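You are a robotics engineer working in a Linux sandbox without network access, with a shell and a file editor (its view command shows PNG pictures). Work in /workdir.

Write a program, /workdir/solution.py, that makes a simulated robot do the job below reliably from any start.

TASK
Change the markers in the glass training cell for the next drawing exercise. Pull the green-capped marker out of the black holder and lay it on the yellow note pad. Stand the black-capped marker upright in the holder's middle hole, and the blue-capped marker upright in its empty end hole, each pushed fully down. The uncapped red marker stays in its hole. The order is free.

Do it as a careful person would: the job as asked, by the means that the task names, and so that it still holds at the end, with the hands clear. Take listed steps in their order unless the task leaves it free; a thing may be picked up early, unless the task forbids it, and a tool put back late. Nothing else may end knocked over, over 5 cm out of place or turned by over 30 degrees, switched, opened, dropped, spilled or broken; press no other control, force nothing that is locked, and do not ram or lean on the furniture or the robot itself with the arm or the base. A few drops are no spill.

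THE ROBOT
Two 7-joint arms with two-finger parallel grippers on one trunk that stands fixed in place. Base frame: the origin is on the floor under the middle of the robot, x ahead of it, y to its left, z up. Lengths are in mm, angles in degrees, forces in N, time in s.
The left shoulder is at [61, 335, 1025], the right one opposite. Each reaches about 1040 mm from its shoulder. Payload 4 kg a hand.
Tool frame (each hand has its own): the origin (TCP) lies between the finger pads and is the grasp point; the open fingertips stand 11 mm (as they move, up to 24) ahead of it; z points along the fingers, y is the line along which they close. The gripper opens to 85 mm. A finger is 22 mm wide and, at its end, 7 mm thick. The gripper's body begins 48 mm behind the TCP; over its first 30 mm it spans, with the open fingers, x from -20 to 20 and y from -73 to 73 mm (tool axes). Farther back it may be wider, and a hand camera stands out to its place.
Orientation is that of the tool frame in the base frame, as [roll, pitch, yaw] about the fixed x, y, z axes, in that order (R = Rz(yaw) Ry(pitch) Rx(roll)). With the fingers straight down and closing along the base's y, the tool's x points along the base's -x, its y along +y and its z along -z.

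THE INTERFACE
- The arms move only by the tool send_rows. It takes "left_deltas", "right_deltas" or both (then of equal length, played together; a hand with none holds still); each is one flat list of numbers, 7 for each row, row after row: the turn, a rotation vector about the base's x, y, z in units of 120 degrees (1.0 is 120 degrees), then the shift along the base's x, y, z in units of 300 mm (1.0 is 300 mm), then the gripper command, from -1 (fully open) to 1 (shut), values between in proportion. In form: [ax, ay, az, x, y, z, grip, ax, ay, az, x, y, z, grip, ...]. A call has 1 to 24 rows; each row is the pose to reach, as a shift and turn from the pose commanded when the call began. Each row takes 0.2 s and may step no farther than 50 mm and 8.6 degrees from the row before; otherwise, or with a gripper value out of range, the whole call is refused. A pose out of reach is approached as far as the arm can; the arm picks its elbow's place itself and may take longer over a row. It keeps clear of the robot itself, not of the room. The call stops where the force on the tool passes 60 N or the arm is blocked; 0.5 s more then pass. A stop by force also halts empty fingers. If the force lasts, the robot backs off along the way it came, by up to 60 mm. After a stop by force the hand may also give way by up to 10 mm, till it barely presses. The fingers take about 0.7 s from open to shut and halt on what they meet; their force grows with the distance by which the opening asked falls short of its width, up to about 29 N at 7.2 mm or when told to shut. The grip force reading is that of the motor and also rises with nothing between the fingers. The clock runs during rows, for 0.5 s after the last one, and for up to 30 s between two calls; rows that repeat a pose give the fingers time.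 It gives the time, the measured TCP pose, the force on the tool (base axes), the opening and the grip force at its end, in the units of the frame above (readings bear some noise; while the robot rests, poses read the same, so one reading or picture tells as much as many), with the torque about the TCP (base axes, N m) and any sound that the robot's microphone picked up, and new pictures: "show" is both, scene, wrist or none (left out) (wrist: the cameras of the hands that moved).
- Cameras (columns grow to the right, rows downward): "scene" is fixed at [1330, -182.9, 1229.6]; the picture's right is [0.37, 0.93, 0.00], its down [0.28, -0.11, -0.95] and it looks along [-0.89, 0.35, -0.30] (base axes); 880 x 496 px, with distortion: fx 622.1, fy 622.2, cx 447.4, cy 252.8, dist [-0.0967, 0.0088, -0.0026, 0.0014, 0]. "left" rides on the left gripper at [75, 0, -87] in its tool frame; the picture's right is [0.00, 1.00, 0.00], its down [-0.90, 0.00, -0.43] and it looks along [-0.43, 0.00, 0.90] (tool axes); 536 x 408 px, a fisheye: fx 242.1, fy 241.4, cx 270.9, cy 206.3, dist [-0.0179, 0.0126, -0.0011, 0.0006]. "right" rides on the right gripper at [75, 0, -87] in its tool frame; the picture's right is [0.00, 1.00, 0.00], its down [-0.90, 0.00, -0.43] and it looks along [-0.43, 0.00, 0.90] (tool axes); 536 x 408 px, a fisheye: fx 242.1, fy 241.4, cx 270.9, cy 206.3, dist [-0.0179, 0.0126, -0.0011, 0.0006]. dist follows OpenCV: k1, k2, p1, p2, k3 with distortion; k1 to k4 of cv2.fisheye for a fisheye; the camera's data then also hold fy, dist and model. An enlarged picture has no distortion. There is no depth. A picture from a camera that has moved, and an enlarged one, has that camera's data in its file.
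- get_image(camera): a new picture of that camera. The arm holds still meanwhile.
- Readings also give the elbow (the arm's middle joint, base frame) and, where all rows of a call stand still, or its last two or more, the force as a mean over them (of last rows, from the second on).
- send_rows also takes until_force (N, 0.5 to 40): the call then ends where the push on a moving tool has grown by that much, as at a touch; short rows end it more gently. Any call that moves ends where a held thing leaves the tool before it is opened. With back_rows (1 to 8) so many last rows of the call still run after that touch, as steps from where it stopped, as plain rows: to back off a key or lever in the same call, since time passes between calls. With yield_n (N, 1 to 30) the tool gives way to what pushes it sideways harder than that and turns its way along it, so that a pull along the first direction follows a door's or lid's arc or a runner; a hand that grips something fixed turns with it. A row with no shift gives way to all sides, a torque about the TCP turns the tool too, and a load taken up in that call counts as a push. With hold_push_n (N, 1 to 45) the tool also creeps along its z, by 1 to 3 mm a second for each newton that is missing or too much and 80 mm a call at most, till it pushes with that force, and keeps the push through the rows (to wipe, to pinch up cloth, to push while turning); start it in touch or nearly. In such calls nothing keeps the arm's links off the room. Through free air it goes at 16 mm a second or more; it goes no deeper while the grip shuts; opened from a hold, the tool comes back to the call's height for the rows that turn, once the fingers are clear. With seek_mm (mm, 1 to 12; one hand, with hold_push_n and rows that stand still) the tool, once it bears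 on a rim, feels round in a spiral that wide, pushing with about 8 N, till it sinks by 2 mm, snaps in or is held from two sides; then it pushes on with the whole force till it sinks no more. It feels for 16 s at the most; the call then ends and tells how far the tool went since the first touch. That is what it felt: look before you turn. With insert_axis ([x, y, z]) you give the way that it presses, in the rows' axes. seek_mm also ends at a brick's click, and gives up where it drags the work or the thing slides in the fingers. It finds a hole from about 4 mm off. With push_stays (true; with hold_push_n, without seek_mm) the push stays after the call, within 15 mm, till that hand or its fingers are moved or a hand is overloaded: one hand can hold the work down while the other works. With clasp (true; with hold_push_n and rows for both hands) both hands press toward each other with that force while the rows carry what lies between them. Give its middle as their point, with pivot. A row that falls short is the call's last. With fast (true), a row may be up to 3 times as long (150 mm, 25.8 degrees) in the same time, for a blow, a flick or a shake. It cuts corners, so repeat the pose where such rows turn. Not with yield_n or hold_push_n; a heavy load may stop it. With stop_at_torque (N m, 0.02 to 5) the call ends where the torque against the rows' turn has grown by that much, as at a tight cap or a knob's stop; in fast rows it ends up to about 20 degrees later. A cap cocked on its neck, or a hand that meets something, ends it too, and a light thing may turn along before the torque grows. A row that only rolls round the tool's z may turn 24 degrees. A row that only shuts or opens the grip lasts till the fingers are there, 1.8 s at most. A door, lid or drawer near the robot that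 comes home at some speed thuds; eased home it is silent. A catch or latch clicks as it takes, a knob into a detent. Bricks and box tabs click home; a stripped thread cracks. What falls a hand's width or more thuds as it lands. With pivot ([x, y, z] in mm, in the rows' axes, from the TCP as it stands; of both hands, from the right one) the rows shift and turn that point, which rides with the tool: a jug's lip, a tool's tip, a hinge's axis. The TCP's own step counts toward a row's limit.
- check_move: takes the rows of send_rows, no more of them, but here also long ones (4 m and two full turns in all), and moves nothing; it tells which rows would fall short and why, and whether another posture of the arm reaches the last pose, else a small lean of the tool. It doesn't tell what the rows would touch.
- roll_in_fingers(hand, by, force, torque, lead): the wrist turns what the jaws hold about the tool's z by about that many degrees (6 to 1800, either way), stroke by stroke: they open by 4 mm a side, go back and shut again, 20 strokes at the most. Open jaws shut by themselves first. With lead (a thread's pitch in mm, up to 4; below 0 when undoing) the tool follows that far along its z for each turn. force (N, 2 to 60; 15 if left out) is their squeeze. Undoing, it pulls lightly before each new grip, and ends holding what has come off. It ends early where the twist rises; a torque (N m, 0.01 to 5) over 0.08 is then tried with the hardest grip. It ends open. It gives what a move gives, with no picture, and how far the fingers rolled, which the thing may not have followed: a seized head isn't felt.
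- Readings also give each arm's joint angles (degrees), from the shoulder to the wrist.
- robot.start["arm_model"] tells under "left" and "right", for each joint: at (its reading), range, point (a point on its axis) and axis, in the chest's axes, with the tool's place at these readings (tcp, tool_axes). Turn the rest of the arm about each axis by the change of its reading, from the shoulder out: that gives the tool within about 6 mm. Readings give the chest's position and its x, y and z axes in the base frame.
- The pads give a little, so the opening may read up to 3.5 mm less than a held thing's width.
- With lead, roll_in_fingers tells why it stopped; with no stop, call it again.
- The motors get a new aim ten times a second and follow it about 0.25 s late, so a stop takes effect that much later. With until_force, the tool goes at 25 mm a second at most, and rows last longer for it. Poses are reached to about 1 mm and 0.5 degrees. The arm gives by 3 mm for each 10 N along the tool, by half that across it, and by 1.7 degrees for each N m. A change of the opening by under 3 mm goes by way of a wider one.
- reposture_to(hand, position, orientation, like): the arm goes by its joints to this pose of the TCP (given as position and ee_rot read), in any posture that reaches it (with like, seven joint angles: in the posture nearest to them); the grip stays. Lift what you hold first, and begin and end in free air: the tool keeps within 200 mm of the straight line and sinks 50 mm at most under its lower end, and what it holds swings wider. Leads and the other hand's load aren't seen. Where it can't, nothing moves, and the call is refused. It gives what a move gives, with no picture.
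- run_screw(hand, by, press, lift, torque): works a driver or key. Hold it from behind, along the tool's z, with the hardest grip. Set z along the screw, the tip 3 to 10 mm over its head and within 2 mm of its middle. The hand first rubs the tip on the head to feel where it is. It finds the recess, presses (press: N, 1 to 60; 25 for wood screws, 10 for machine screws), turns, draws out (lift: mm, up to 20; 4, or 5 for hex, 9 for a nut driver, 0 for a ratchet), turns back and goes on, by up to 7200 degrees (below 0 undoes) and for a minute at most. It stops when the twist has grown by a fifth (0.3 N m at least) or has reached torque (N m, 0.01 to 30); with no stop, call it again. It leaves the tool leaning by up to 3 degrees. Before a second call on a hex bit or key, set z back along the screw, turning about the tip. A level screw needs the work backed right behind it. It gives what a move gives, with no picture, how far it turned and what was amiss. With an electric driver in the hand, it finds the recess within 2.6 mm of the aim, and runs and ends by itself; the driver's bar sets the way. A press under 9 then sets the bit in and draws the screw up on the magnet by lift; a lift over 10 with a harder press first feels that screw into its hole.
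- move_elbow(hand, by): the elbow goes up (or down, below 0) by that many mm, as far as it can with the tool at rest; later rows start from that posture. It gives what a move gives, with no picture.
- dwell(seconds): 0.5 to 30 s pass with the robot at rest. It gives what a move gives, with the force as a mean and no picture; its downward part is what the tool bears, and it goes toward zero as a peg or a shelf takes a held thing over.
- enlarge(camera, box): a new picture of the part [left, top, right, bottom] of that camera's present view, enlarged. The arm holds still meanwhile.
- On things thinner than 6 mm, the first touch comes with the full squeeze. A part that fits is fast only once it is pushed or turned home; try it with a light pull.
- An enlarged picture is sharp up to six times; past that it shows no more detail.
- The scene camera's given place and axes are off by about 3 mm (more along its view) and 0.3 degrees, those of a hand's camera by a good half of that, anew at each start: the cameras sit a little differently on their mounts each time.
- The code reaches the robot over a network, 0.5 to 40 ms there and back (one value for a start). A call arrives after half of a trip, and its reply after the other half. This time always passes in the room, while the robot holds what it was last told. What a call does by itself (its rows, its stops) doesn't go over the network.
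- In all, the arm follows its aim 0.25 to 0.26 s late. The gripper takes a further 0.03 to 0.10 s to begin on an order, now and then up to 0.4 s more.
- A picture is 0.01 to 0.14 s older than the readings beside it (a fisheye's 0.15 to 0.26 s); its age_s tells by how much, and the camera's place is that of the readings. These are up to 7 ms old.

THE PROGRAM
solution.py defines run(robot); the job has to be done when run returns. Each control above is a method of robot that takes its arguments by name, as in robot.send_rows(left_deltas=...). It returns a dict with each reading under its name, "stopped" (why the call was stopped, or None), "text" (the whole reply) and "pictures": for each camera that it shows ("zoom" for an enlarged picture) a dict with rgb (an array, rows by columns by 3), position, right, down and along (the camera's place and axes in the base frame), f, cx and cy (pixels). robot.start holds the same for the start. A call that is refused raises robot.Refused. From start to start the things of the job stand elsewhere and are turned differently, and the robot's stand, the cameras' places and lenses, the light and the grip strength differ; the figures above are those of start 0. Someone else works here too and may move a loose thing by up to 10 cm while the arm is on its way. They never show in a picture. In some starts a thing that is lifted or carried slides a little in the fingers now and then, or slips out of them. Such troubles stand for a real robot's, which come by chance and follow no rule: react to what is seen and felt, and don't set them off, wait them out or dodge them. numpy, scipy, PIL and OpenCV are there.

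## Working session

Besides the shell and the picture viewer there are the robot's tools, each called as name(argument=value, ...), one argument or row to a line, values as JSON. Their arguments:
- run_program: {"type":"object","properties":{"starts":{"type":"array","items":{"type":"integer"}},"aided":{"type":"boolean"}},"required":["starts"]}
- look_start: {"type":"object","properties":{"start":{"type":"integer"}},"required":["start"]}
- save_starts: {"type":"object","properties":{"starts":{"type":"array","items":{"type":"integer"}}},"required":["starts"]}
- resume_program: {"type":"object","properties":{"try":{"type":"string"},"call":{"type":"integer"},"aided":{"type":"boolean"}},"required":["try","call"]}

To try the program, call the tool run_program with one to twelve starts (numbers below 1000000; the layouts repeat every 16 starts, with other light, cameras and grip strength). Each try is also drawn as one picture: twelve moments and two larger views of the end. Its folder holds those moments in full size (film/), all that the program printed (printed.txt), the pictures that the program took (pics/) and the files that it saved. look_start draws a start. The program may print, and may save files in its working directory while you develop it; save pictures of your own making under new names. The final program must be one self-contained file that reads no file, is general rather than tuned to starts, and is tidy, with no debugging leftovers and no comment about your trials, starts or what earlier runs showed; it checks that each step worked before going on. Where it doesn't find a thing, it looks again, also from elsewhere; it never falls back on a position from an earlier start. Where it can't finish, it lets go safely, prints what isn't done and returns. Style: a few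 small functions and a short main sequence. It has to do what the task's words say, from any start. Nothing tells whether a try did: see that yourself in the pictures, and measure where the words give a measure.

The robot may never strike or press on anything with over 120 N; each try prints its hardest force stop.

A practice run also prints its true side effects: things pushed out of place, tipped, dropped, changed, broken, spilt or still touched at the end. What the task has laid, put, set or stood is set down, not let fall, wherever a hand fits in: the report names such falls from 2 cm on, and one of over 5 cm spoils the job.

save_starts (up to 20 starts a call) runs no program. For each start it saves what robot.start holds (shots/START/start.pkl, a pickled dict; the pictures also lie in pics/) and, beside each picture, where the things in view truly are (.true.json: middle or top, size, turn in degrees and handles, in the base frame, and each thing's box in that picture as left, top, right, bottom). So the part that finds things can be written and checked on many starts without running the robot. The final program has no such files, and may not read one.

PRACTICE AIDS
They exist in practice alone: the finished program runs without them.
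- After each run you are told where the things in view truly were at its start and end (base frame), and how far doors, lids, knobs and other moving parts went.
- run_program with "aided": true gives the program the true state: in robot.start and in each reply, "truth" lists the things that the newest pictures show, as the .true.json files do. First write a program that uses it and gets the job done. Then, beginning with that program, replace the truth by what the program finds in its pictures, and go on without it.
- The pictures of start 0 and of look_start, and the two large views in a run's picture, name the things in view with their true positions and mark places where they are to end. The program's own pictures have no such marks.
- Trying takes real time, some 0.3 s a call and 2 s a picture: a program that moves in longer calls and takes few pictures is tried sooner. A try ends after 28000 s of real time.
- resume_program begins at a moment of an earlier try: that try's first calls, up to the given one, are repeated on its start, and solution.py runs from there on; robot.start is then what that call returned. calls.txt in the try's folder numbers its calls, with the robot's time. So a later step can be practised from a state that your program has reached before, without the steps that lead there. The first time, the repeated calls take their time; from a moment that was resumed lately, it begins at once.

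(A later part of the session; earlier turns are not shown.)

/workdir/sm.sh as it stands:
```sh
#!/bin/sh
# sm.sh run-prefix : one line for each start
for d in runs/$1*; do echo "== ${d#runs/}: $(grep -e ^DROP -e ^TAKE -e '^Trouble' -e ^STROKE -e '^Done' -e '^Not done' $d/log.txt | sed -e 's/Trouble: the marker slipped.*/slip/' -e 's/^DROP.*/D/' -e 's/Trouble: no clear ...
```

run_program(
  starts=[121,124,125,126,127,128,129,138],
  aided=true,
)

```text
start 121: the program ran to its end; ended at 503 s after 275 calls; force stops 0; side effects: none; picture: runs/015_start121/film.png
truly, at the start (base frame, mm): green marker middle [739.0, 281.0, 943.0], turned 180.0 degrees; note pad middle [632.0, -90.0, 850.0], turned 103.0 degrees; black marker middle [672.0, 255.0, 851.0], turned 159.0 degrees; black marker holder second hole top [778.0, 281.0, 877.0], turned -179.0 degrees; blue marker middle [766.0, 122.0, 851.0], turned -90.0 degrees; black marker holder third hole top [739.0, 281.0, 877.0], turned -179.0 degrees; cell door middle [251.0, 401.0, 1227.0], turned to 105.0 degrees (shut 0.0, open 110.0); marker cap middle [739.0, 281.0, 999.0], turned 180.0 degrees; marker cap middle [655.0, 202.0, 852.0], turned 159.0 degrees
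truly, at the end (base frame, mm): green marker middle [637.0, -92.0, 859.0], turned -104.0 degrees; note pad middle [632.0, -91.0, 850.0], turned 103.0 degrees; black marker middle [778.0, 282.0, 943.0], turned 113.0 degrees; black marker holder second hole top [778.0, 282.0, 877.0], turned -179.0 degrees; blue marker middle [740.0, 282.0, 943.0], turned -100.0 degrees; black marker holder third hole top [739.0, 281.0, 877.0], turned -179.0 degrees; cell door middle [251.0, 401.0, 1227.0], turned to 105.0 degrees (shut 0.0, open 110.0)
truly, parts that move: cell door turns from 0 (shut) to 110 (open) degrees: 105 at the start, 105 to 105 on the way, 105 at the end; toy car wheel turns from 0 (shut) to 360 (open) degrees: 0 at the start, 0 to 0 on the way, 0 at the end; controller main switch turns from 0 (shut) to 90 (open) degrees: 90 at the start, 90 to 90 on the way, 90 at the end; toy car wheel turns from 0 (shut) to 360 (open) degrees: 0 at the start, 0 to 0 on the way, 0 at the end; toy car wheel turns from 0 (shut) to 360 (open) degrees: 0 at the start, 0 to 0 on the way, 0 at the end
Done.
VERDICT tilt black 0.0 blue 0.0 red 72.2 green-pad [ 5. -1.  9.]
cpu 78 {'the marker slipped out of the fingers': 2}

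start 124: the program ran to its end; ended at 615 s after 334 calls; force stops 0; side effects: marker black was dropped, not set down; marker green was dropped, not set down; picture: runs/015_start124/film.png
truly, at the start (base frame, mm): green marker middle [689.0, 331.0, 943.0], turned 180.0 degrees; note pad middle [627.0, 8.0, 850.0], turned 142.0 degrees; black marker middle [622.0, 305.0, 851.0], turned 159.0 degrees; black marker holder second hole top [728.0, 332.0, 877.0], turned -179.0 degrees; blue marker middle [716.0, 172.0, 851.0], turned -90.0 degrees; black marker holder third hole top [689.0, 331.0, 877.0], turned -179.0 degrees; cell door middle [201.0, 451.0, 1227.0], turned to 105.0 degrees (shut 0.0, open 110.0); marker cap middle [605.0, 252.0, 852.0], turned 159.0 degrees; marker cap middle [689.0, 331.0, 999.0], turned 180.0 degrees
truly, at the end (base frame, mm): green marker middle [620.0, 6.0, 859.0], turned 112.0 degrees; note pad middle [627.0, 8.0, 850.0], turned 142.0 degrees; black marker middle [729.0, 333.0, 943.0], turned 113.0 degrees; black marker holder second hole top [728.0, 332.0, 877.0], turned -179.0 degrees; blue marker middle [688.0, 333.0, 943.0], turned 27.0 degrees; black marker holder third hole top [689.0, 331.0, 877.0], turned -179.0 degrees; cell door middle [201.0, 451.0, 1227.0], turned to 105.0 degrees (shut 0.0, open 110.0)
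truly, parts that move: cell door turns from 0 (shut) to 110 (open) degrees: 105 at the start, 105 to 105 on the way, 105 at the end; toy car wheel turns from 0 (shut) to 360 (open) degrees: 0 at the start, 0 to 0 on the way, 0 at the end; toy car wheel turns from 0 (shut) to 360 (open) degrees: 0 at the start, 0 to 0 on the way, 0 at the end; toy car wheel turns from 0 (shut) to 360 (open) degrees: 0 at the start, 0 to 0 on the way, 0 at the end; controller main switch turns from 0 (shut) to 90 (open) degrees: 90 at the start, 90 to 90 on the way, 90 at the end; toy car wheel turns from 0 (shut) to 360 (open) degrees: 0 at the start, 0 to 0 on the way, 0 at the end
Done.
VERDICT tilt black 0.0 blue 0.0 green-pad [-7. -2.  9.]
cpu 88 {'the marker slipped out of the fingers': 8}

start 125: the program ran to its end; ended at 560 s after 307 calls; force stops 0; side effects: none; picture: runs/015_start125/film.png
truly, at the start (base frame, mm): green marker middle [739.0, 381.0, 943.0], turned -180.0 degrees; note pad middle [755.0, 18.0, 848.0], turned -161.0 degrees; black marker middle [672.0, 356.0, 851.0], turned 159.0 degrees; black marker holder second hole top [778.0, 382.0, 877.0], turned -179.0 degrees; blue marker middle [766.0, 222.0, 851.0], turned -90.0 degrees; black marker holder third hole top [739.0, 381.0, 877.0], turned -179.0 degrees; cell door middle [251.0, 501.0, 1227.0], turned to 105.0 degrees (shut 0.0, open 110.0)
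truly, at the end (base frame, mm): green marker middle [759.0, 19.0, 857.0], turned -130.0 degrees; note pad middle [755.0, 18.0, 848.0], turned -161.0 degrees; black marker middle [778.0, 382.0, 943.0], turned -114.0 degrees; black marker holder second hole top [778.0, 382.0, 877.0], turned -179.0 degrees; blue marker middle [740.0, 383.0, 943.0], turned -101.0 degrees; black marker holder third hole top [739.0, 381.0, 877.0], turned -179.0 degrees; cell door middle [251.0, 501.0, 1227.0], turned to 105.0 degrees (shut 0.0, open 110.0)
truly, parts that move: cell door turns from 0 (shut) to 110 (open) degrees: 105 at the start, 105 to 105 on the way, 105 at the end; toy car wheel turns from 0 (shut) to 360 (open) degrees: 0 at the start, 0 to 0 on the way, 0 at the end; toy car wheel turns from 0 (shut) to 360 (open) degrees: 0 at the start, 0 to 0 on the way, 0 at the end; toy car wheel turns from 0 (shut) to 360 (open) degrees: 0 at the start, 0 to 0 on the way, 0 at the end; toy car wheel turns from 0 (shut) to 360 (open) degrees: 0 at the start, 0 to 0 on the way, 0 at the end; controller main switch turns from 0 (shut) to 90 (open) degrees: 90 at the start, 90 to 90 on the way, 90 at the end
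Done.
VERDICT tilt black 0.0 blue 0.0 green-pad [4. 1. 9.]
cpu 87 {'the marker slipped out of the fingers': 7}

start 126: the program ran to its end; ended at 583 s after 317 calls; force stops 0; side effects: cell holder was pushed out of place; marker green was dropped, not set down; picture: runs/015_start126/film.png
truly, at the start (base frame, mm): green marker middle [689.0, 331.0, 943.0], turned 180.0 degrees; note pad middle [683.0, -69.0, 848.0], turned 43.0 degrees; black marker middle [622.0, 305.0, 851.0], turned 159.0 degrees; blue marker middle [716.0, 172.0, 851.0], turned -90.0 degrees; black marker holder third hole top [689.0, 331.0, 877.0], turned -179.0 degrees; cell door middle [201.0, 451.0, 1227.0], turned to 105.0 degrees (shut 0.0, open 110.0); marker cap middle [605.0, 252.0, 852.0], turned 159.0 degrees; marker cap middle [689.0, 331.0, 999.0], turned 180.0 degrees
truly, at the end (base frame, mm): green marker middle [686.0, -74.0, 857.0], turned -136.0 degrees; note pad middle [683.0, -69.0, 848.0], turned 43.0 degrees; black marker middle [683.0, 256.0, 943.0], turned -60.0 degrees; black marker holder second hole top [683.0, 256.0, 877.0], turned -141.0 degrees; blue marker middle [653.0, 231.0, 943.0], turned -103.0 degrees; black marker holder third hole top [653.0, 232.0, 877.0], turned -141.0 degrees; cell door middle [201.0, 451.0, 1227.0], turned to 105.0 degrees (shut 0.0, open 110.0)
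truly, parts that move: cell door turns from 0 (shut) to 110 (open) degrees: 105 at the start, 105 to 105 on the way, 105 at the end; toy car wheel turns from 0 (shut) to 360 (open) degrees: 0 at the start, 0 to 0 on the way, 0 at the end; toy car wheel turns from 0 (shut) to 360 (open) degrees: 0 at the start, 0 to 0 on the way, 0 at the end; toy car wheel turns from 0 (shut) to 360 (open) degrees: 0 at the start, 0 to 0 on the way, 0 at the end; controller main switch turns from 0 (shut) to 90 (open) degrees: 90 at the start, 90 to 90 on the way, 90 at the end; toy car wheel turns from 0 (shut) to 360 (open) degrees: 0 at the start, 0 to 0 on the way, 0 at the end
MOVED red marker [760. 334. 943.] [723. 290. 943.] #28-29
MOVED black marker holder [733. 335. 876.] [701. 274. 876.] #28-29
MOVED red marker [724. 289. 943.] [701. 272. 960.] #32-33
MOVED black marker holder [702. 273. 876.] [696. 268. 889.] #32-33
MOVED red marker [701. 273. 960.] [713. 280. 943.] #34-35
MOVED black marker holder [696. 268. 889.] [691. 264. 876.] #34-35
Done.
VERDICT tilt black 0.0 blue 0.0 green-pad [ 3. -5.  9.]
cpu 85 {'the arm fell short: harness': 3, 'the arm fell short: None': 2, 'the marker slipped out of the fingers': 5}

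start 127: the program ran to its end; ended at 653 s after 373 calls; force stops 0; side effects: none; picture: runs/015_start127/film.png
truly, at the start (base frame, mm): green marker middle [689.0, 281.0, 943.0], turned -180.0 degrees; note pad middle [601.0, -66.0, 850.0], turned -111.0 degrees; black marker middle [622.0, 256.0, 851.0], turned 159.0 degrees; black marker holder second hole top [728.0, 282.0, 877.0], turned -179.0 degrees; blue marker middle [716.0, 122.0, 851.0], turned -90.0 degrees; black marker holder third hole top [689.0, 281.0, 877.0], turned -179.0 degrees; cell door middle [201.0, 401.0, 1227.0], turned to 105.0 degrees (shut 0.0, open 110.0); cell door handle middle [-65.0, 518.0, 1170.0], turned to 0.0 degrees (shut 0.0, open 90.0)
truly, at the end (base frame, mm): green marker middle [609.0, -64.0, 859.0], turned -137.0 degrees; note pad middle [601.0, -66.0, 850.0], turned -111.0 degrees; black marker middle [727.0, 282.0, 943.0], turned -20.0 degrees; black marker holder second hole top [728.0, 282.0, 877.0], turned -179.0 degrees; blue marker middle [689.0, 280.0, 943.0], turned -91.0 degrees; black marker holder third hole top [689.0, 281.0, 877.0], turned -179.0 degrees; cell door middle [201.0, 401.0, 1227.0], turned to 105.0 degrees (shut 0.0, open 110.0); cell door handle middle [-65.0, 518.0, 1170.0], turned to 0.0 degrees (shut 0.0, open 90.0)
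truly, parts that move: cell door turns from 0 (shut) to 110 (open) degrees: 105 at the start, 105 to 105 on the way, 105 at the end; cell door handle turns from 0 (shut) to 90 (open) degrees: 0 at the start, 0 to 0 on the way, 0 at the end; toy car wheel turns from 0 (shut) to 360 (open) degrees: 0 at the start, 0 to 0 on the way, 0 at the end; toy car wheel turns from 0 (shut) to 360 (open) degrees: 0 at the start, 0 to 0 on the way, 0 at the end; toy car wheel turns from 0 (shut) to 360 (open) degrees: 0 at the start, 0 to 0 on the way, 0 at the end; controller main switch turns from 0 (shut) to 90 (open) degrees: 90 at the start, 90 to 90 on the way, 90 at the end
Done.
VERDICT tilt black 0.0 blue 0.0 green-pad [8. 2. 9.]
cpu 102 {'the marker slipped out of the fingers': 5}

start 128: the program ran to its end; ended at 861 s after 491 calls; force stops 0; side effects: none; picture: runs/015_start128/film.png
truly, at the start (base frame, mm): green marker middle [739.0, 281.0, 943.0], turned 180.0 degrees; note pad middle [695.0, -80.0, 850.0], turned 108.0 degrees; black marker middle [672.0, 255.0, 851.0], turned 159.0 degrees; black marker holder second hole top [778.0, 281.0, 877.0], turned -179.0 degrees; blue marker middle [766.0, 122.0, 851.0], turned -90.0 degrees; black marker holder third hole top [739.0, 281.0, 877.0], turned -179.0 degrees; cell door middle [251.0, 401.0, 1227.0], turned to 105.0 degrees (shut 0.0, open 110.0); marker cap middle [655.0, 202.0, 852.0], turned 159.0 degrees
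truly, at the end (base frame, mm): green marker middle [690.0, -81.0, 859.0], turned -85.0 degrees; note pad middle [695.0, -80.0, 850.0], turned 108.0 degrees; black marker middle [778.0, 284.0, 943.0], turned 109.0 degrees; black marker holder second hole top [777.0, 284.0, 877.0], turned 179.0 degrees; blue marker middle [740.0, 285.0, 943.0], turned -54.0 degrees; black marker holder third hole top [739.0, 284.0, 877.0], turned 179.0 degrees; cell door middle [251.0, 401.0, 1227.0], turned to 105.0 degrees (shut 0.0, open 110.0)
truly, parts that move: cell door turns from 0 (shut) to 110 (open) degrees: 105 at the start, 105 to 105 on the way, 105 at the end; toy car wheel turns from 0 (shut) to 360 (open) degrees: 0 at the start, 0 to 0 on the way, 0 at the end; toy car wheel turns from 0 (shut) to 360 (open) degrees: 0 at the start, 0 to 0 on the way, 0 at the end; toy car wheel turns from 0 (shut) to 360 (open) degrees: 0 at the start, 0 to 0 on the way, 0 at the end; toy car wheel turns from 0 (shut) to 360 (open) degrees: 0 at the start, 0 to 0 on the way, 0 at the end; controller main switch turns from 0 (shut) to 90 (open) degrees: 90 at the start, 90 to 90 on the way, 90 at the end
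Done.
VERDICT tilt black 0.0 blue 0.0 green-pad [-5. -1.  9.]
cpu 145 {'the marker slipped out of the fingers': 5}

start 129: the program ran to its end; ended at 691 s after 392 calls; force stops 0; side effects: none; picture: runs/015_start129/film.png
truly, at the start (base frame, mm): green marker middle [689.0, 331.0, 943.0], turned 180.0 degrees; note pad middle [637.0, -30.0, 850.0], turned 137.0 degrees; black marker middle [622.0, 305.0, 851.0], turned 159.0 degrees; black marker holder second hole top [728.0, 332.0, 877.0], turned -179.0 degrees; blue marker middle [716.0, 172.0, 851.0], turned -90.0 degrees; black marker holder third hole top [689.0, 331.0, 877.0], turned -179.0 degrees; cell door middle [201.0, 451.0, 1227.0], turned to 105.0 degrees (shut 0.0, open 110.0); marker cap middle [605.0, 252.0, 852.0], turned 159.0 degrees; marker cap middle [689.0, 331.0, 999.0], turned 180.0 degrees
truly, at the end (base frame, mm): green marker middle [636.0, -39.0, 859.0], turned 166.0 degrees; note pad middle [637.0, -30.0, 850.0], turned 137.0 degrees; black marker middle [662.0, 301.0, 851.0], turned 62.0 degrees; black marker holder second hole top [728.0, 331.0, 877.0], turned -179.0 degrees; blue marker middle [689.0, 330.0, 943.0], turned -178.0 degrees; black marker holder third hole top [689.0, 331.0, 877.0], turned -179.0 degrees; cell door middle [201.0, 451.0, 1227.0], turned to 105.0 degrees (shut 0.0, open 110.0)
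truly, parts that move: cell door turns from 0 (shut) to 110 (open) degrees: 105 at the start, 105 to 105 on the way, 105 at the end; toy car wheel turns from 0 (shut) to 360 (open) degrees: 0 at the start, 0 to 0 on the way, 0 at the end; toy car wheel turns from 0 (shut) to 360 (open) degrees: 0 at the start, 0 to 0 on the way, 0 at the end; toy car wheel turns from 0 (shut) to 360 (open) degrees: 0 at the start, 0 to 0 on the way, 0 at the end
MOVED blue marker [716. 172. 851.] [720. 134. 851.] #28-29
MOVED black marker [656. 289. 851.] [648. 278. 851.] #315-316
MOVED black marker [648. 278. 851.] [662. 301. 851.] #344-345
Not done: the black marker.
VERDICT tilt black 89.0 blue 0.0 green-pad [-1. -9.  9.]
cpu 143 {'the marker slipped out of the fingers': 6, 'the black marker is not where it was': 9, 'the arm fell short: harness': 1, 'the arm fell short: None': 1}

start 138: the program ran to its end; ended at 639 s after 350 calls; force stops 0; side effects: none; picture: runs/015_start138/film.png
truly, at the start (base frame, mm): green marker middle [686.0, -288.0, 943.0], turned 135.0 degrees; note pad middle [427.0, -479.0, 850.0], turned 73.0 degrees; black marker middle [621.0, -259.0, 851.0], turned 114.0 degrees; black marker holder second hole top [714.0, -315.0, 877.0], turned 136.0 degrees; blue marker middle [593.0, -420.0, 851.0], turned -135.0 degrees; black marker holder third hole top [686.0, -288.0, 877.0], turned 136.0 degrees; cell door middle [426.0, 141.0, 1227.0], turned to 105.0 degrees (shut 0.0, open 110.0); peg middle [563.0, -738.0, 863.0], turned 135.0 degrees; peg middle [599.0, -690.0, 863.0], turned 135.0 degrees; marker cap middle [571.0, -285.0, 852.0], turned 114.0 degrees; marker cap middle [634.0, -458.0, 852.0], turned -135.0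 degrees; marker cap middle [686.0, -288.0, 999.0], turned 135.0 degrees; peg middle [647.0, -726.0, 863.0], turned 135.0 degrees; peg board middle [629.0, -750.0, 852.0], turned 143.0 degrees
truly, at the end (base frame, mm): green marker middle [427.0, -481.0, 859.0], turned 104.0 degrees; note pad middle [427.0, -479.0, 850.0], turned 73.0 degrees; black marker middle [715.0, -315.0, 943.0], turned 95.0 degrees; black marker holder second hole top [714.0, -315.0, 877.0], turned 136.0 degrees; blue marker middle [686.0, -286.0, 943.0], turned 71.0 degrees; black marker holder third hole top [686.0, -288.0, 877.0], turned 136.0 degrees; cell door middle [426.0, 141.0, 1227.0], turned to 105.0 degrees (shut 0.0, open 110.0)
truly, parts that move: cell door turns from 0 (shut) to 110 (open) degrees: 105 at the start, 105 to 105 on the way, 105 at the end; toy car wheel turns from 0 (shut) to 360 (open) degrees: 0 at the start, 0 to 0 on the way, 0 at the end; toy car wheel turns from 0 (shut) to 360 (open) degrees: 0 at the start, 0 to 0 on the way, 0 at the end; toy car wheel turns from 0 (shut) to 360 (open) degrees: 0 at the start, 0 to 0 on the way, 0 at the end; cell door handle turns from 0 (shut) to 90 (open) degrees: 0 at the start, 0 to 0 on the way, 0 at the end; controller main switch turns from 0 (shut) to 90 (open) degrees: 90 at the start, 90 to 90 on the way, 90 at the end
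MOVED blue marker [ 589. -424.  851.] [ 579. -435.  851.] #211-212
Done.
VERDICT tilt black 1.0 blue 0.0 green-pad [ 0. -2.  9.]
cpu 95 {'the marker slipped out of the fingers': 6}
```

```bash
cd /workdir; ./sm.sh 015
```

```text
== 015_start121: green 20 @72;black 20 @72;D;black -15 @132;black 20 @72;D;black -30 @8;black 0 @72;blue -15 @72;blue 20 @72;Done.;
== 015_start124: green 20 @72;D;green -15 @72;D;green -15 @72;black 20 @72;D;black 30 @72;D;black 0 @115;D;black 20 @72;slip;black 20 @72;D;black 10 @72;blue 0 @72;slip;blue -15 @72;blue 20 @72;Done.;
== 015_start125: green 20 @72;black 20 @72;D;black 20 @72;D;black 10 @72;D;black 0 @72;D;black 0 @72;D;black -15 @48;D;black -15 @48;slip;black 20 @72;blue -15 @72;blue 20 @72;Done.;
== 015_start126: green 20 @72;D;!the arm fell short: harness;D;!the arm fell short: harness;!the arm fell short: None;!the arm fell short: None;green 20 @72;D;!the arm fell short: harness;D;green 20 @72;D;green 20 @72;black 20 @25;black 20 @72;D;black -15 @8;slip;black -15 @8;slip;black 0 @25;black 20 @72;blue 0 @72;Done.;
== 015_start127: green 20 @72;black 30 @72;D;black 30 @72;D;black 20 @95;black 20 @72;D;black -15 @132;black 20 @72;D;black 10 @72;blue -15 @72;blue 20 @72;D;blue 10 @72;Done.;
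== 015_start128: green 20 @72;D;NUDGE-top;green -30 @72;black 20 @72;D;black -15 @132;D;NUDGE-top;NUDGE-top;NUDGE-top;NUDGE-top;NUDGE-top;black 0 @25;black 10 @72;blue -15 @72;blue 20 @72;D;blue -15 @72;blue 20 @72;D;blue 20 @72;Done.;
== 015_start129: green 20 @72;D;green 10 @72;black 30 @72;D;black 20 @72;D;black 20 @72;D;black 20 @8;!the black marker is not where it was;black 20 @8;!the black marker is not where it was;black 20 @8;!the black marker is not where it was;black 20 @8;!the black marker is not where it was;black 20 @8;!the black marker is not where it was;black 20 @8;!the black marker is not where it was;black 20 @8;!the black marker is not where it was;black 20 @8;!the black marker is not where it was;black 20 @8;!the black marker is not where it was;blue -15 @72;blue 20 @72;D;blue 20 @72;D;!the arm fell short: harness;!the ar
== 015_start138: green 20 @72;black 30 @72;D;black 20 @95;black 20 @72;D;black 0 @8;D;black 20 @8;D;black 20 @8;black 20 @72;D;black 10 @72;D;black 10 @72;blue 10 @72;Done.;
```

```bash
cd /workdir && cat src/a_motion.py
```

```text
"""Changes the markers in the glass training cell, guided by the hand camera and the wrist's force sensor."""
import cv2
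import numpy as np
from scipy.ndimage import map_coordinates
from scipy.spatial.transform import Rotation as Rot

FLOOR = 845.0                                   # height of the cell's floor
HOLDER = np.array([132.0, 60.0, 62.0])
HOLE_X, HOLE_DEPTH = {"end": -50.0, "middle": -11.5, "red": 27.0}, 30.0
PAD, PAD_TOP = np.array([203.0, 136.0, 0.0]), 6.5
LENGTH, RADIUS, CAP_RADIUS = 140.0, 5.75, 6.2   # a marker's frame has x from its tail to its cap
PLUG, BAND, CAP = 16.0, (87.8, 95.2), 101.4     # where its colours change
GRIP_AT = 72.0
AJAR, SHUT = 0.25, 1.0
JOBS = {"green": "pad", "black": "middle", "blue": "end"}
MIDDLE_GRIPS = np.array([(lean, GRIP_AT, 0) for lean in (-45, -30, -15, 0, 10, 20, 30, 40)])
ALL_GRIPS = np.array([(lean, along, yaw) for lean in (-60, -45, -30, -15, 0, 20, 40)
                      for along in (8, 25, 48, GRIP_AT, 95, 115, 132) for yaw in (0, 180)])
# Strokes (x, y, shift in x, shift in y) in a lying marker's frame: lengthwise on top of it, or across from beside it.
STROKES = np.array([(x, 0, 60 * s, 0) for x in (20, 70, 120) for s in (-1, 1)] + [(70, -28 * s, 0, 70 * s) for s in (-1, 1)])
PECKS = [1.3 * k ** 0.5 * np.array([np.cos(2.4 * k), np.sin(2.4 * k)]) for k in range(50)]   # a spiral round a hole
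VIEWS = [(60, 60, 250), (0, -60, 280), (-20, 120, 300), (130, 60, 210), (90, 170, 270)]     # in the cell's frame
# Balls [x, y, z, radius] that cover a hand, in its tool frame.
HAND = np.array([[0, 19, 8, 12], [0, -19, 8, 12], [0, 34, -28, 20], [0, -34, -28, 20], [0, 48, -58, 24],
                 [0, -48, -58, 24], [0, 0, -72, 30], [0, 0, -115, 42], [-44, 0, -100, 26], [83, 0, -98, 25],
                 [62, 25, -150, 30], [62, -25, -150, 30], [0, 0, -165, 42], [0, 0, -210, 42],
                 [0, 0, -260, 48], [0, 0, -310, 58]], float)
FIST = HAND - np.sign(HAND) * (0, 14, 0, 0) * (HAND[:, :1] == 0)      # the same with the fingers shut
EASY = np.array([(-90, 5, -80, 30, -120, -60, -160), (90, 70, 80, 120, 120, 100, 160)])    # the joints' usual ranges
TOUCH = 1000.0                                  # the cost of a pose that collides or is out of reach
rng = np.random.default_rng(1)
inv = np.linalg.inv


class Trouble(Exception):
    """A step did not work."""


# ---------------------------------------------------------------- moving

def frame(x=0, y=0, z=0, yaw=0, pitch=0, roll=0):
    """A 4 x 4 pose, or a stack of them where the arguments are arrays."""
    v = np.stack(np.broadcast_arrays(x, y, z, roll, pitch, yaw), -1).astype(float)
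    T = np.tile(np.eye(4), v.shape[:-1] + (1, 1))
    T[..., :3, :3] = Rot.from_euler("xyz", v[..., 3:].reshape(-1, 3), True).as_matrix().reshape(T[..., :3, :3].shape)
    T[..., :3, 3] = v[..., :3]
    return T


def up(T, mm):
    return frame(z=mm) @ T


def carry(T, points):
    """Points given in the frame (or frames) T, in the base frame."""
    return np.asarray(points, float) @ np.swapaxes(T[..., :3, :3], -1, -2) + T[..., None, :3, 3]


def box_gaps(boxes, points):
    """Distance of each point from the nearest of the boxes (frame, low corner, high corner)."""
    gaps = np.full(points.shape[:-1], np.inf)
    for T, low, high in boxes:
        local = (points - T[:3, 3]) @ T[:3, :3]
        out = np.maximum(low - local, local - high)
        gaps = np.minimum(gaps, np.linalg.norm(np.maximum(out, 0), axis=-1) + np.minimum(out.max(-1), 0))
    return gaps


def thing_boxes(seen):
    corners = {"holder": (HOLDER * (-0.5, -0.5, 0), HOLDER * (0.5, 0.5, 1)), "pad": (-PAD / 2 - (0, 0, 6), PAD / 2)}
    return [(T, *corners.get(name, ((0, -4.5, -4.5), (LENGTH, 4.5, 4.5)))) for name, T in seen.items()]


def cell_boxes(cell):
    """The cell's floor, side walls, roof, open door and stocked rear part, and the robot's own stand."""
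    return [(cell, (-22, -355, -900), (1100, 355, 0)), (cell, (-22, 308, 0), (1100, 355, 800)),
            (cell, (-22, -355, 0), (1100, -308, 800)), (cell, (-22, -355, 690), (1100, 355, 850)),
            (cell @ frame(-23, 308, 0, -15), (-640, -34, 0), (0, 10, 780)),
            (cell, (328, -310, 0), (1100, 310, 65)),
            (frame(), (-80, -450, 0), (150, 450, 900)), (frame(), (-40, -40, 0), (40, 40, 2000))]


class Arm:
    """Kinematics of one arm, for many postures at once."""

    def __init__(self, start, side):
        model, chest = start["arm_model"][side], np.array(start["chest axes"])
        self.at, (self.low, self.high) = np.array(model["at"]), np.array(model["range"]).T
        self.point = start["chest position"] + np.array(model["point"]) @ chest
        self.axis = np.array(model["axis"]) @ chest
        self.axis /= np.linalg.norm(self.axis, axis=1, keepdims=True)
        self.tool = frame(*(start["chest position"] + np.array(model["tcp"]) @ chest))
        self.tool[:3, :3] = Rot.from_matrix((np.array(model["tool_axes"]) @ chest).T).as_matrix()

    def forward(self, q):
        """Tool poses, joint places and joint axes."""
        T, points, axes = np.tile(np.eye(4), (len(q), 1, 1)), [], []
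        for point, axis, angle in zip(self.point, self.axis, np.radians(q - self.at).T[..., None, None]):
            points.append(T[:, :3, :3] @ point + T[:, :3, 3])
            axes.append(T[:, :3, :3] @ axis)
            K = np.zeros((4, 4))
            K[:3, :3], K[:3, 3] = np.cross(np.eye(3), axis), np.cross(point, axis)
            T = T @ (np.eye(4) + np.sin(angle) * K + (1 - np.cos(angle)) * (K @ K))
        return T @ self.tool, np.stack(points, 1), np.stack(axes, 1)

    def solve(self, q, goal, turns=1.0, steps=25):
        """Postures near q that reach the goal poses (their places alone with turns=0), and which do."""
        for _ in range(steps):
            T, points, axes = self.forward(q)
            J = np.concatenate([np.cross(axes, T[:, None, :3, 3] - points) / 300, axes * turns], 2)
            twist = np.cross(T[:, :3, :3], goal[..., :3, :3], axis=-2).sum(-1) * turns / 2
            miss = np.c_[(goal - T)[:, :3, 3] / 300, twist]
            step = (J @ np.linalg.solve(J.swapaxes(1, 2) @ J + 1e-3 * np.eye(6), miss[..., None]))[..., 0]
            step /= np.maximum(1, 2 * np.abs(step).max(1, keepdims=True))
            q = np.clip(q + np.degrees(step), self.low + 8, self.high - 8)
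        return q, (np.abs(goal - T)[:, :3] * [50 * turns, 50 * turns, 50 * turns, 1]).max((1, 2)) < 1

    def balls(self, q, hand=HAND, held=None):
        """Middles and radii of balls that cover the arm, its hand and a marker in it."""
        T, points, _ = self.forward(q)
        along = np.linspace(0, 1, 7)[1:-1, None]
        parts = [carry(T, hand[:, :3]), points[:, 3:4]]
        parts += [points[:, a:a + 1] * (1 - along) + points[:, a + 2:a + 3] * along for a in (1, 3)]
        radii = [hand[:, 3], [65] * 6, [58] * 5]
        if held is not None:
            parts.append(carry(T @ held, [[x, 0, 0] for x in (5, 35, 105, 135)]))
            radii.append([10] * 4)
        return np.concatenate(parts, 1), np.concatenate(radii)


class Rig:
    """The robot, with what it has seen (frames by name) and the frame of the marker in its working hand."""

    def __init__(self, robot, cell):
        self.robot, self.now, self.cell = robot, robot.start, cell
        self.arms = {side: Arm(robot.start, side) for side in ("left", "right")}
        self.seen, self.held, self.colour, self.grip = {}, None, None, AJAR
        self.use("left")

    def use(self, side):
        self.side = side
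        self.aim = self.pose()

    def read(self, what, side=None):
        return np.array(self.now[f"{side or self.side}_{what}"])

    def pose(self):
        return frame(*self.read("position"), *self.read("ee_rot")[::-1])

    def shoulder(self, side=None):
        return self.arms[side or self.side].point[1]

    def holds(self):
        return self.grip == SHUT and 7 < self.read("grip_width") < 15

    def risk(self, q, held=None):
        """How close each posture comes to anything; it may stay as close as the arm is now."""
        other = "left" if self.side == "right" else "right"
        hand = FIST if self.grip == SHUT and self.held is None else HAND
        middles, radii = self.arms[self.side].balls(np.r_[[self.read("joint angles")], q], hand, held)
        others, widths = self.arms[other].balls(self.read("joint angles", other)[None])
        apart = (np.linalg.norm(middles[:, :, None] - others[0], axis=-1) - widths).min(-1) - 10
        gaps = np.minimum(box_gaps(cell_boxes(self.cell) + thing_boxes(self.seen), middles), apart) - radii
        return (np.maximum(30 - gaps[1:], 0) ** 2).sum(1) / 100 + TOUCH * (gaps[1:] < np.minimum(gaps[0], 0)).any(1)

    def postures(self, ways, tries=24):
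        """For each way (poses joined by straight moves), several postures at its first pose: their costs, and they."""
        arm, ways = self.arms[self.side], np.repeat(np.array(ways), tries, 0)
        now = self.read("joint angles")
        q = rng.uniform(*EASY, (len(ways), 7))
        q[::tries] = now
        first, good = q, _ = arm.solve(q, ways[:, 0])
        cost = np.abs(first - now) @ (3, 3, 3, 3, 2, 2, 1) / 100 + TOUCH * ~good
        cost += np.abs(first - first.clip(*EASY))[:, :3].sum(1) / 3
        for k in range(ways.shape[1]):
            before, (q, good) = q, arm.solve(q, ways[:, k], steps=6)
            strain = np.maximum(25 - np.minimum(q - arm.low, arm.high - q), 0).sum(1)
            swing = np.maximum(np.abs(q - before).max(1) - 25, 0)
            cost += self.risk(q) + (strain + swing) / 2 + TOUCH * ~good
        return cost.reshape(-1, tries), first.reshape(-1, tries, 7)

    def route(self, goal, tries=60):
        """Postures on a clear way to the goal posture, along which the tool keeps near the straight line."""
        arm, now = self.arms[self.side], self.read("joint angles")
        ends = arm.forward(np.array([now, goal]))[0][:, :3, 3]
        legs = int(max(np.abs(goal - now).max() / 35, np.linalg.norm(ends[1] - ends[0]) / 120)) + 2
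        share = np.linspace(0, 1, legs + 1)[:, None]
        bulge = np.sin(np.pi * share) * np.linspace(0, 1, tries)[:, None, None]
        q = now + share * (goal - now) + bulge * rng.normal(0, 30, (tries, 1, 7))
        aside = bulge * np.maximum(rng.normal(0, 90, (tries, 1, 3)), (-200, -200, 0))
        line = ends[0] + share * (ends[1] - ends[0]) + aside
        q = arm.solve(q.reshape(-1, 7), frame(*line.reshape(-1, 3).T), turns=0, steps=6)[0].reshape(q.shape)
        q[:, 0], q[:, -1] = now, goal
        steps = np.diff(q, axis=1)
        fine = q[:, :-1, None] + np.linspace(0.2, 1, 5)[:, None] * steps[:, :, None]
        risk = self.risk(fine.reshape(-1, 7), self.held).reshape(tries, -1)
        cost = risk.max(1) + risk.mean(1) + np.abs(steps).sum((1, 2)) / 50 + np.abs(aside).max((1, 2)) / 15
        return cost.min(), q[cost.argmin(), 1:]

    def travel(self, ways):
        """Go by the joints to the first pose of the best of the ways; returns that way's number."""
        costs, postures = self.postures(ways, max(24, 200 // len(ways)))
        for _ in range(12):
            k, i = np.unravel_index(costs.argmin(), costs.shape)
            cost, route = self.route(postures[k, i])
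            if cost + costs[k, i] < TOUCH:
                break
            costs[np.abs(postures - postures[k, i]).max(2) < 20] += 15
        else:
            raise Trouble("no clear way for the arm")
        for q, T in zip(route, [*self.arms[self.side].forward(route[:-1])[0], ways[k][0]]):
            angles = Rot.from_matrix(T[:3, :3]).as_euler("xyz", True).tolist()
            self.note(self.robot.reposture_to(hand=self.side, position=T[:3, 3].tolist(), orientation=angles,
                                              like=q.tolist()), T)
        return k

    def move(self, goal, step=15.0, touch=None):
        """Move straight in rows of about that many mm; with touch (N), only till then, and tell if it came."""
        shift = (goal - self.aim)[:3, 3]
        turn = Rot.from_matrix(goal[:3, :3] @ self.aim[:3, :3].T).as_rotvec(True)
        count = min(24, int(max(np.linalg.norm(shift) / step, np.linalg.norm(turn) / 4)) + 1)
        rows = [[*(turn * s / 120), *(shift * s / 300), self.grip] for s in np.arange(1, count + 1) / count]
        options = {"until_force": touch} if touch else {}
        self.note(self.robot.send_rows(**{self.side + "_deltas": np.ravel(rows).tolist()}, **options), goal, touch)
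        return bool(self.now["stopped"])

    def note(self, reply, goal, may_stop=False):
        """Take in a move's readings and check that it went as it should."""
        self.now = reply
        self.aim = self.pose() if reply["stopped"] else goal
        if self.held is not None and not self.holds():
            raise Trouble("the marker slipped out of the fingers")
        if (reply["stopped"] and not may_stop) or np.linalg.norm((self.aim - self.pose())[:3, 3]) > 8:
            self.aim = self.pose()
            raise Trouble(f"the arm fell short: {reply['stopped']}")

    def fingers(self, grip):
        self.grip, self.held = grip, None
        self.now = self.robot.send_rows(**{self.side + "_deltas": [0, 0, 0, 0, 0, 0, grip] * 4})

    def look(self, camera=None):
        self.note(self.robot.dwell(seconds=0.5), self.aim)
        return self.robot.get_image(camera=camera or self.side)["pictures"][camera or self.side]

    def attempt(self, step, *arguments):
        """Run a step; returns its result, or None if it did not work."""
        try:
            return step(*arguments)
        except (Trouble, self.robot.Refused) as trouble:
            print("Trouble:", trouble)
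```

```bash
cd /workdir && cat src/c_steps.py
```

```text
# ---------------------------------------------------------------- planning

def grip_on(lean, along=GRIP_AT, yaw=0):
    """The tool's pose in a marker's frame, leaning toward its camera, with the fingertips just clear of a table."""
    a = np.radians(lean)
    return frame(along, 0, 24 * np.cos(a) + 11 * np.abs(np.sin(a)) + 1.5 - RADIUS, yaw, lean, 180)


def stands(marker):
    return marker[2, 0] > 0.7


def hole_of(holder, name):
    return holder @ frame(HOLE_X[name], 0, HOLDER[2])


def turned(marker):
    """The frames of a marker with z toward each side from which the hand can come."""
    return marker @ frame(roll=np.arange(0, 360, 15) if stands(marker) else [0])


def goals(seen, name):
    """The frames in which a marker is in place on the pad or in a hole."""
    if name == "pad":
        return seen["pad"] @ frame(0, 0, RADIUS, [-30, -15, 0, 15, 30, 150, 165, 180, 195, 210]) @ frame(-LENGTH / 2)
    return turned(hole_of(seen["holder"], name) @ frame(z=-HOLE_DEPTH, pitch=-90))


def way(marker, grip):
    """The tool's poses for taking or leaving a marker: to look from, to pass open, at it, and lifted."""
    at = marker @ grip
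    if stands(marker):
        return [up(marker @ frame(0, -40, 90) @ grip_on(25), 55), at @ frame(z=-70), at, up(at, 50)]
    return [up(at, 90), up(at, 40), at, up(at, 90)]


def best_grip(rig, choices, *ends):
    """Of the grips (lean, along, yaw), the best that reaches a marker frame of each of the ends; None if none does."""
    grips, cost = grip_on(*choices.T), np.abs(choices - (20, GRIP_AT, 0)) @ (0.33, 0.3, 0.1)
    for markers in ends:
        ways = [way(marker, grip) for grip in grips for marker in markers]
        cost += rig.postures(ways, 1600 // len(ways) + 4)[0].reshape(len(grips), -1).min(1)
    return grips[cost.argmin()] if cost.min() < TOUCH else None


def room_around(rig, markers):
    """How far points along each of the marker frames are from the things and from the cell's sides."""
    around = cell_boxes(rig.cell)[1:] + thing_boxes(rig.seen) + [(rig.cell, (-99, -355, 0), (0, 355, 9))]
    return box_gaps(around, carry(markers, [[x, 0, 0] for x in range(0, 141, 20)]))


def free_spots(rig):
    """Clear places on the floor where the held marker can be laid and then taken with a good grip."""
    spots = grid(np.s_[70:260:45], np.s_[-200:201:40], np.s_[RADIUS:RADIUS + 1], np.s_[0:360:30])
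    spots = rig.cell @ frame(*spots.T) @ frame(-GRIP_AT)
    spots = spots[room_around(rig, spots).min(1) > 30]
    costs = sum(rig.postures([way(spot, grip) for spot in spots], 6)[0].min(1) for grip in (inv(rig.held), grip_on(20)))
    return spots[np.argsort(costs)[:6]]


def best_stroke(rig, marker):
    """The ways of the shut hand for the stroke that gains the marker most room and reach, and if it is on top."""
    lean, toward, spin = grid(np.s_[15:41:25], np.s_[0:360:30], np.s_[0:360:45]).T
    hands = frame(0, 0, 4, toward, lean) @ frame(yaw=spin, roll=180) @ frame(z=-24)
    ends = marker @ frame(*STROKES[:, 2:].T)
    room, far = room_around(rig, ends), np.linalg.norm((ends @ frame(GRIP_AT))[:, :3, 3] - rig.shoulder(), axis=1)
    for x, y, dx, dy in STROKES[np.argsort(rng.normal(0.7 * far - room.clip(0, 90).mean(1) + 100 * (room.min(1) < 3), 5))]:
        starts, stops = marker @ frame(x, y) @ hands, marker @ frame(x + dx, y + dy) @ hands
        ways = np.stack([up(starts, 90), starts, stops, up(stops, 90)], 1)
        costs = rig.postures(ways, 8)[0].min(1)
        if costs.min() < TOUCH:
            return ways[np.argsort(costs)[:6]], y == 0
    raise Trouble("the marker is out of the hand's reach")


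def in_place(seen, colour):
    if not {"holder", "pad", colour} <= set(seen):
        return False
    if JOBS[colour] == "pad":
        return not stands(seen[colour]) and over_pad(seen["pad"], carry(seen[colour], [[0, 0, 0], [LENGTH, 0, 0]]), 3).all()
    miss = seen[colour] @ frame(HOLE_DEPTH) - hole_of(seen["holder"], JOBS[colour])
    return stands(seen[colour]) and np.linalg.norm(miss[:3, 3]) < 18


# ---------------------------------------------------------------- the steps

def locate_cell(robot):
    """The cell's frame; where the first pictures don't show it, the hands rise and tilt up for others."""
    cell = find_cell(robot.start["pictures"].values())
    for _ in range(3):
        if cell is not None:
            break
        rows = [value for k in (1, 2, 3) for value in (0, -0.03 * k, 0, 0, 0, 0.03 * k, -1)]
        robot.send_rows(left_deltas=rows, right_deltas=rows)
        cell = find_cell([robot.get_image(camera=name)["pictures"][name] for name in ("scene", "left", "right")])
    return cell


def park(rig):
    side = 1 if rig.side == "left" else -1
    rig.travel([[frame(220, side * y, 1150, yaw, 0, 180)] for y in (200, 280, 360) for yaw in (150, 180, 210)])


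def find_marker(picture, colour, seen, cell):
    marker = find_standing(picture, colour, seen["holder"]) if "holder" in seen else None
    return find_lying(picture, colour, cell, seen.get("pad")) if marker is None else marker


def survey(rig):
    """Find the holder, the pad and the markers afresh, from further viewpoints while any is missing."""
    seen, pictures = {}, []
    for view in VIEWS:
        rig.attempt(rig.travel, [[rig.cell @ frame(*view, yaw, -15, 180)] for yaw in (0, -10, 10)])
        pictures = (pictures or [rig.look("scene")]) + [rig.look()]
        for name in ("holder", "pad", *JOBS):
            if name not in seen:
                found = (find_holder(pictures[-1], rig.cell) if name == "holder" else
                         find_pad(pictures, rig.cell) if name == "pad" else
                         find_marker(pictures[-1], name, seen, rig.cell))
                if found is not None:
                    seen[name] = found
        if len(seen) == len(JOBS) + 2:
            break
    rig.seen = dict(seen, red=goals(seen, "red")[0]) if "holder" in seen else seen


def take(rig, colour, grip):
    """Look at the marker from close by, grip it and lift it; tells whether the fingers got hold of it."""
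    markers = turned(rig.seen[colour])
    marker = markers[rig.travel([way(marker, grip) for marker in markers])]
    found = find_marker(rig.look(), colour, rig.seen, rig.cell)
    if found is None or np.linalg.norm(carry(found - marker, [[0, 0, 0], [LENGTH, 0, 0]]), axis=1).max() > 25:
        raise Trouble(f"the {colour} marker is not where it was")
    if stands(marker):
        facing = max(found @ frame(roll=np.arange(360)), key=lambda T: T[:3, 2] @ marker[:3, 2])
        _, behind, at, _ = way(facing @ frame(z=-3), grip)
        rig.move(behind)
        blocked = rig.move(at, 4, touch=5)
    else:
        at = found @ grip
        rig.move(up(at, 18))
        rig.move(up(at, -10), 1.2, touch=2)
        blocked = rig.aim[2, 3] > at[2, 3] + 10
        rig.move(up(rig.aim, 2))
    if not blocked:
        rig.fingers(SHUT)
    if not rig.holds():
        let_go(rig)
        return False
    rig.held, rig.colour = inv(grip), colour
    del rig.seen[colour]
    if stands(marker):
        rig.move(up(rig.aim, 40), 3)
    rig.move(up(rig.aim, 15 if stands(marker) else 90))
    return True


def release(rig):
    marker = rig.seen[rig.colour] = rig.aim @ rig.held
    rig.fingers(AJAR)
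    rig.move(rig.aim @ frame(z=-70) if stands(marker) else up(rig.aim, 90), 8)


def lay(rig, places):
    """Set the held marker down flat at one of the places."""
    at = places[rig.travel([way(place, inv(rig.held)) for place in places])] @ inv(rig.held)
    rig.move(up(at, 18))
    if not rig.move(up(at, -12), 1.2, touch=2):
        raise Trouble("the marker met no surface")
    release(rig)


def insert(rig, name):
    """Stand the held marker in the hole, feeling for the opening, and push it fully down."""
    places, expected = goals(rig.seen, name), hole_of(rig.seen["holder"], name)
    place = places[rig.travel([way(place, inv(rig.held)) for place in places])]
    picture, held = rig.look(), rig.pose() @ rig.held
    hole, marker = find_hole(picture, expected), find_held(picture, rig.colour, held)
    if hole is None:
        raise Trouble(f"the {name} hole is not open where it was")
    if marker is None or np.linalg.norm((marker - held)[:3, 3]) > 13:
        raise Trouble("the marker has slid in the fingers")
    askew = (inv(held) @ marker)[1, 3]      # the marker is midway between the fingers, so this is the camera's error
    place, height = frame(*(hole - expected)[:3, 3]) @ place @ frame(y=-askew), HOLE_DEPTH + 18
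    for sideways, back in PECKS:
        at = place @ frame(0, sideways, back) @ inv(rig.held)
        rig.move(up(at, height), 10)
        if not rig.move(up(at, HOLE_DEPTH - 12), 1, touch=3):
            break
        rig.move(up(rig.aim, 6), 3)
        height = (rig.aim - at)[2, 3]
    else:
        raise Trouble(f"the marker does not enter the {name} hole")
    if not rig.move(up(at, -14), 1.3, touch=8) or (rig.aim - at)[2, 3] > 9:
        raise Trouble(f"the marker does not go fully down in the {name} hole")
    release(rig)


def nudge(rig, colour):
    """Draw a marker that no grip reaches toward open floor, with the shut fingertips on top of it or behind it."""
    if stands(rig.seen[colour]):
        raise Trouble(f"the fingers did not get at the {colour} marker")
    rig.fingers(SHUT)
    ways, on_top = best_stroke(rig, rig.seen.pop(colour))
    _, start, stop, _ = ways[rig.travel(ways)]
    rig.move(up(start, 25))
    rig.move(up(start, -14), 1.2, touch=2)
    rig.move(up(rig.aim, -1.5 if on_top else 2))
    rig.move(stop @ inv(start) @ rig.aim, 4, touch=8)
    rig.move(up(rig.aim, 90), 8)
    rig.fingers(AJAR)


def transfer(rig, colour):
    """Bring the marker to its goal (True), or, where no one grip serves both ends, to a better place on the floor."""
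    markers, places = turned(rig.seen[colour]), goals(rig.seen, JOBS[colour])
    grip = best_grip(rig, MIDDLE_GRIPS, markers, places)
    direct = grip is not None
    if not direct:
        grip = best_grip(rig, ALL_GRIPS, markers)
    if grip is None or not take(rig, colour, grip):
        nudge(rig, colour)
        return False
    if direct and stands(places[0]):
        insert(rig, JOBS[colour])
    else:
        lay(rig, places if direct else free_spots(rig))
    return direct


def let_go(rig):
    """Get the hand clear and empty after a trouble; a marker still in it is set down on the floor."""
    if not rig.holds():
        rig.fingers(AJAR)
    if rig.aim[2, 3] < FLOOR + 140:
        rig.attempt(rig.move, up(rig.aim, 55), 6)
    for _ in range(3):
        if rig.holds():
            rig.attempt(lay, rig, free_spots(rig))
    if rig.holds():
        rig.attempt(rig.move, up(rig.aim, FLOOR - rig.aim[2, 3]), 3, 3)
    rig.fingers(AJAR)


def run(robot):
    cell = locate_cell(robot)
    if cell is None:
        return print("Not done: the cell was not found, so no marker was moved.")
    rig = Rig(robot, cell)
    idle, working = sorted(rig.arms, key=lambda side: -np.linalg.norm(rig.shoulder(side) - carry(cell, [[150, 150, 0]])))
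    rig.use(idle)
    rig.attempt(park, rig)
    rig.use(working)
    rig.fingers(AJAR)
    tries, placed = dict.fromkeys(JOBS, 12), {}
    while True:
        survey(rig)
        left = [colour for colour in JOBS if not (placed.get(colour) and in_place(rig.seen, colour))]
        colour = next((c for c in left if tries[c] and {"holder", "pad", c} <= set(rig.seen)), None)
        if colour is None:
            break
        tries[colour] -= 1
        placed[colour] = rig.attempt(transfer, rig, colour)
        if placed[colour] is None:
            let_go(rig)
    rig.attempt(park, rig)
    print(f"Not done: the {' and the '.join(left)} marker." if left else "Done.")
```

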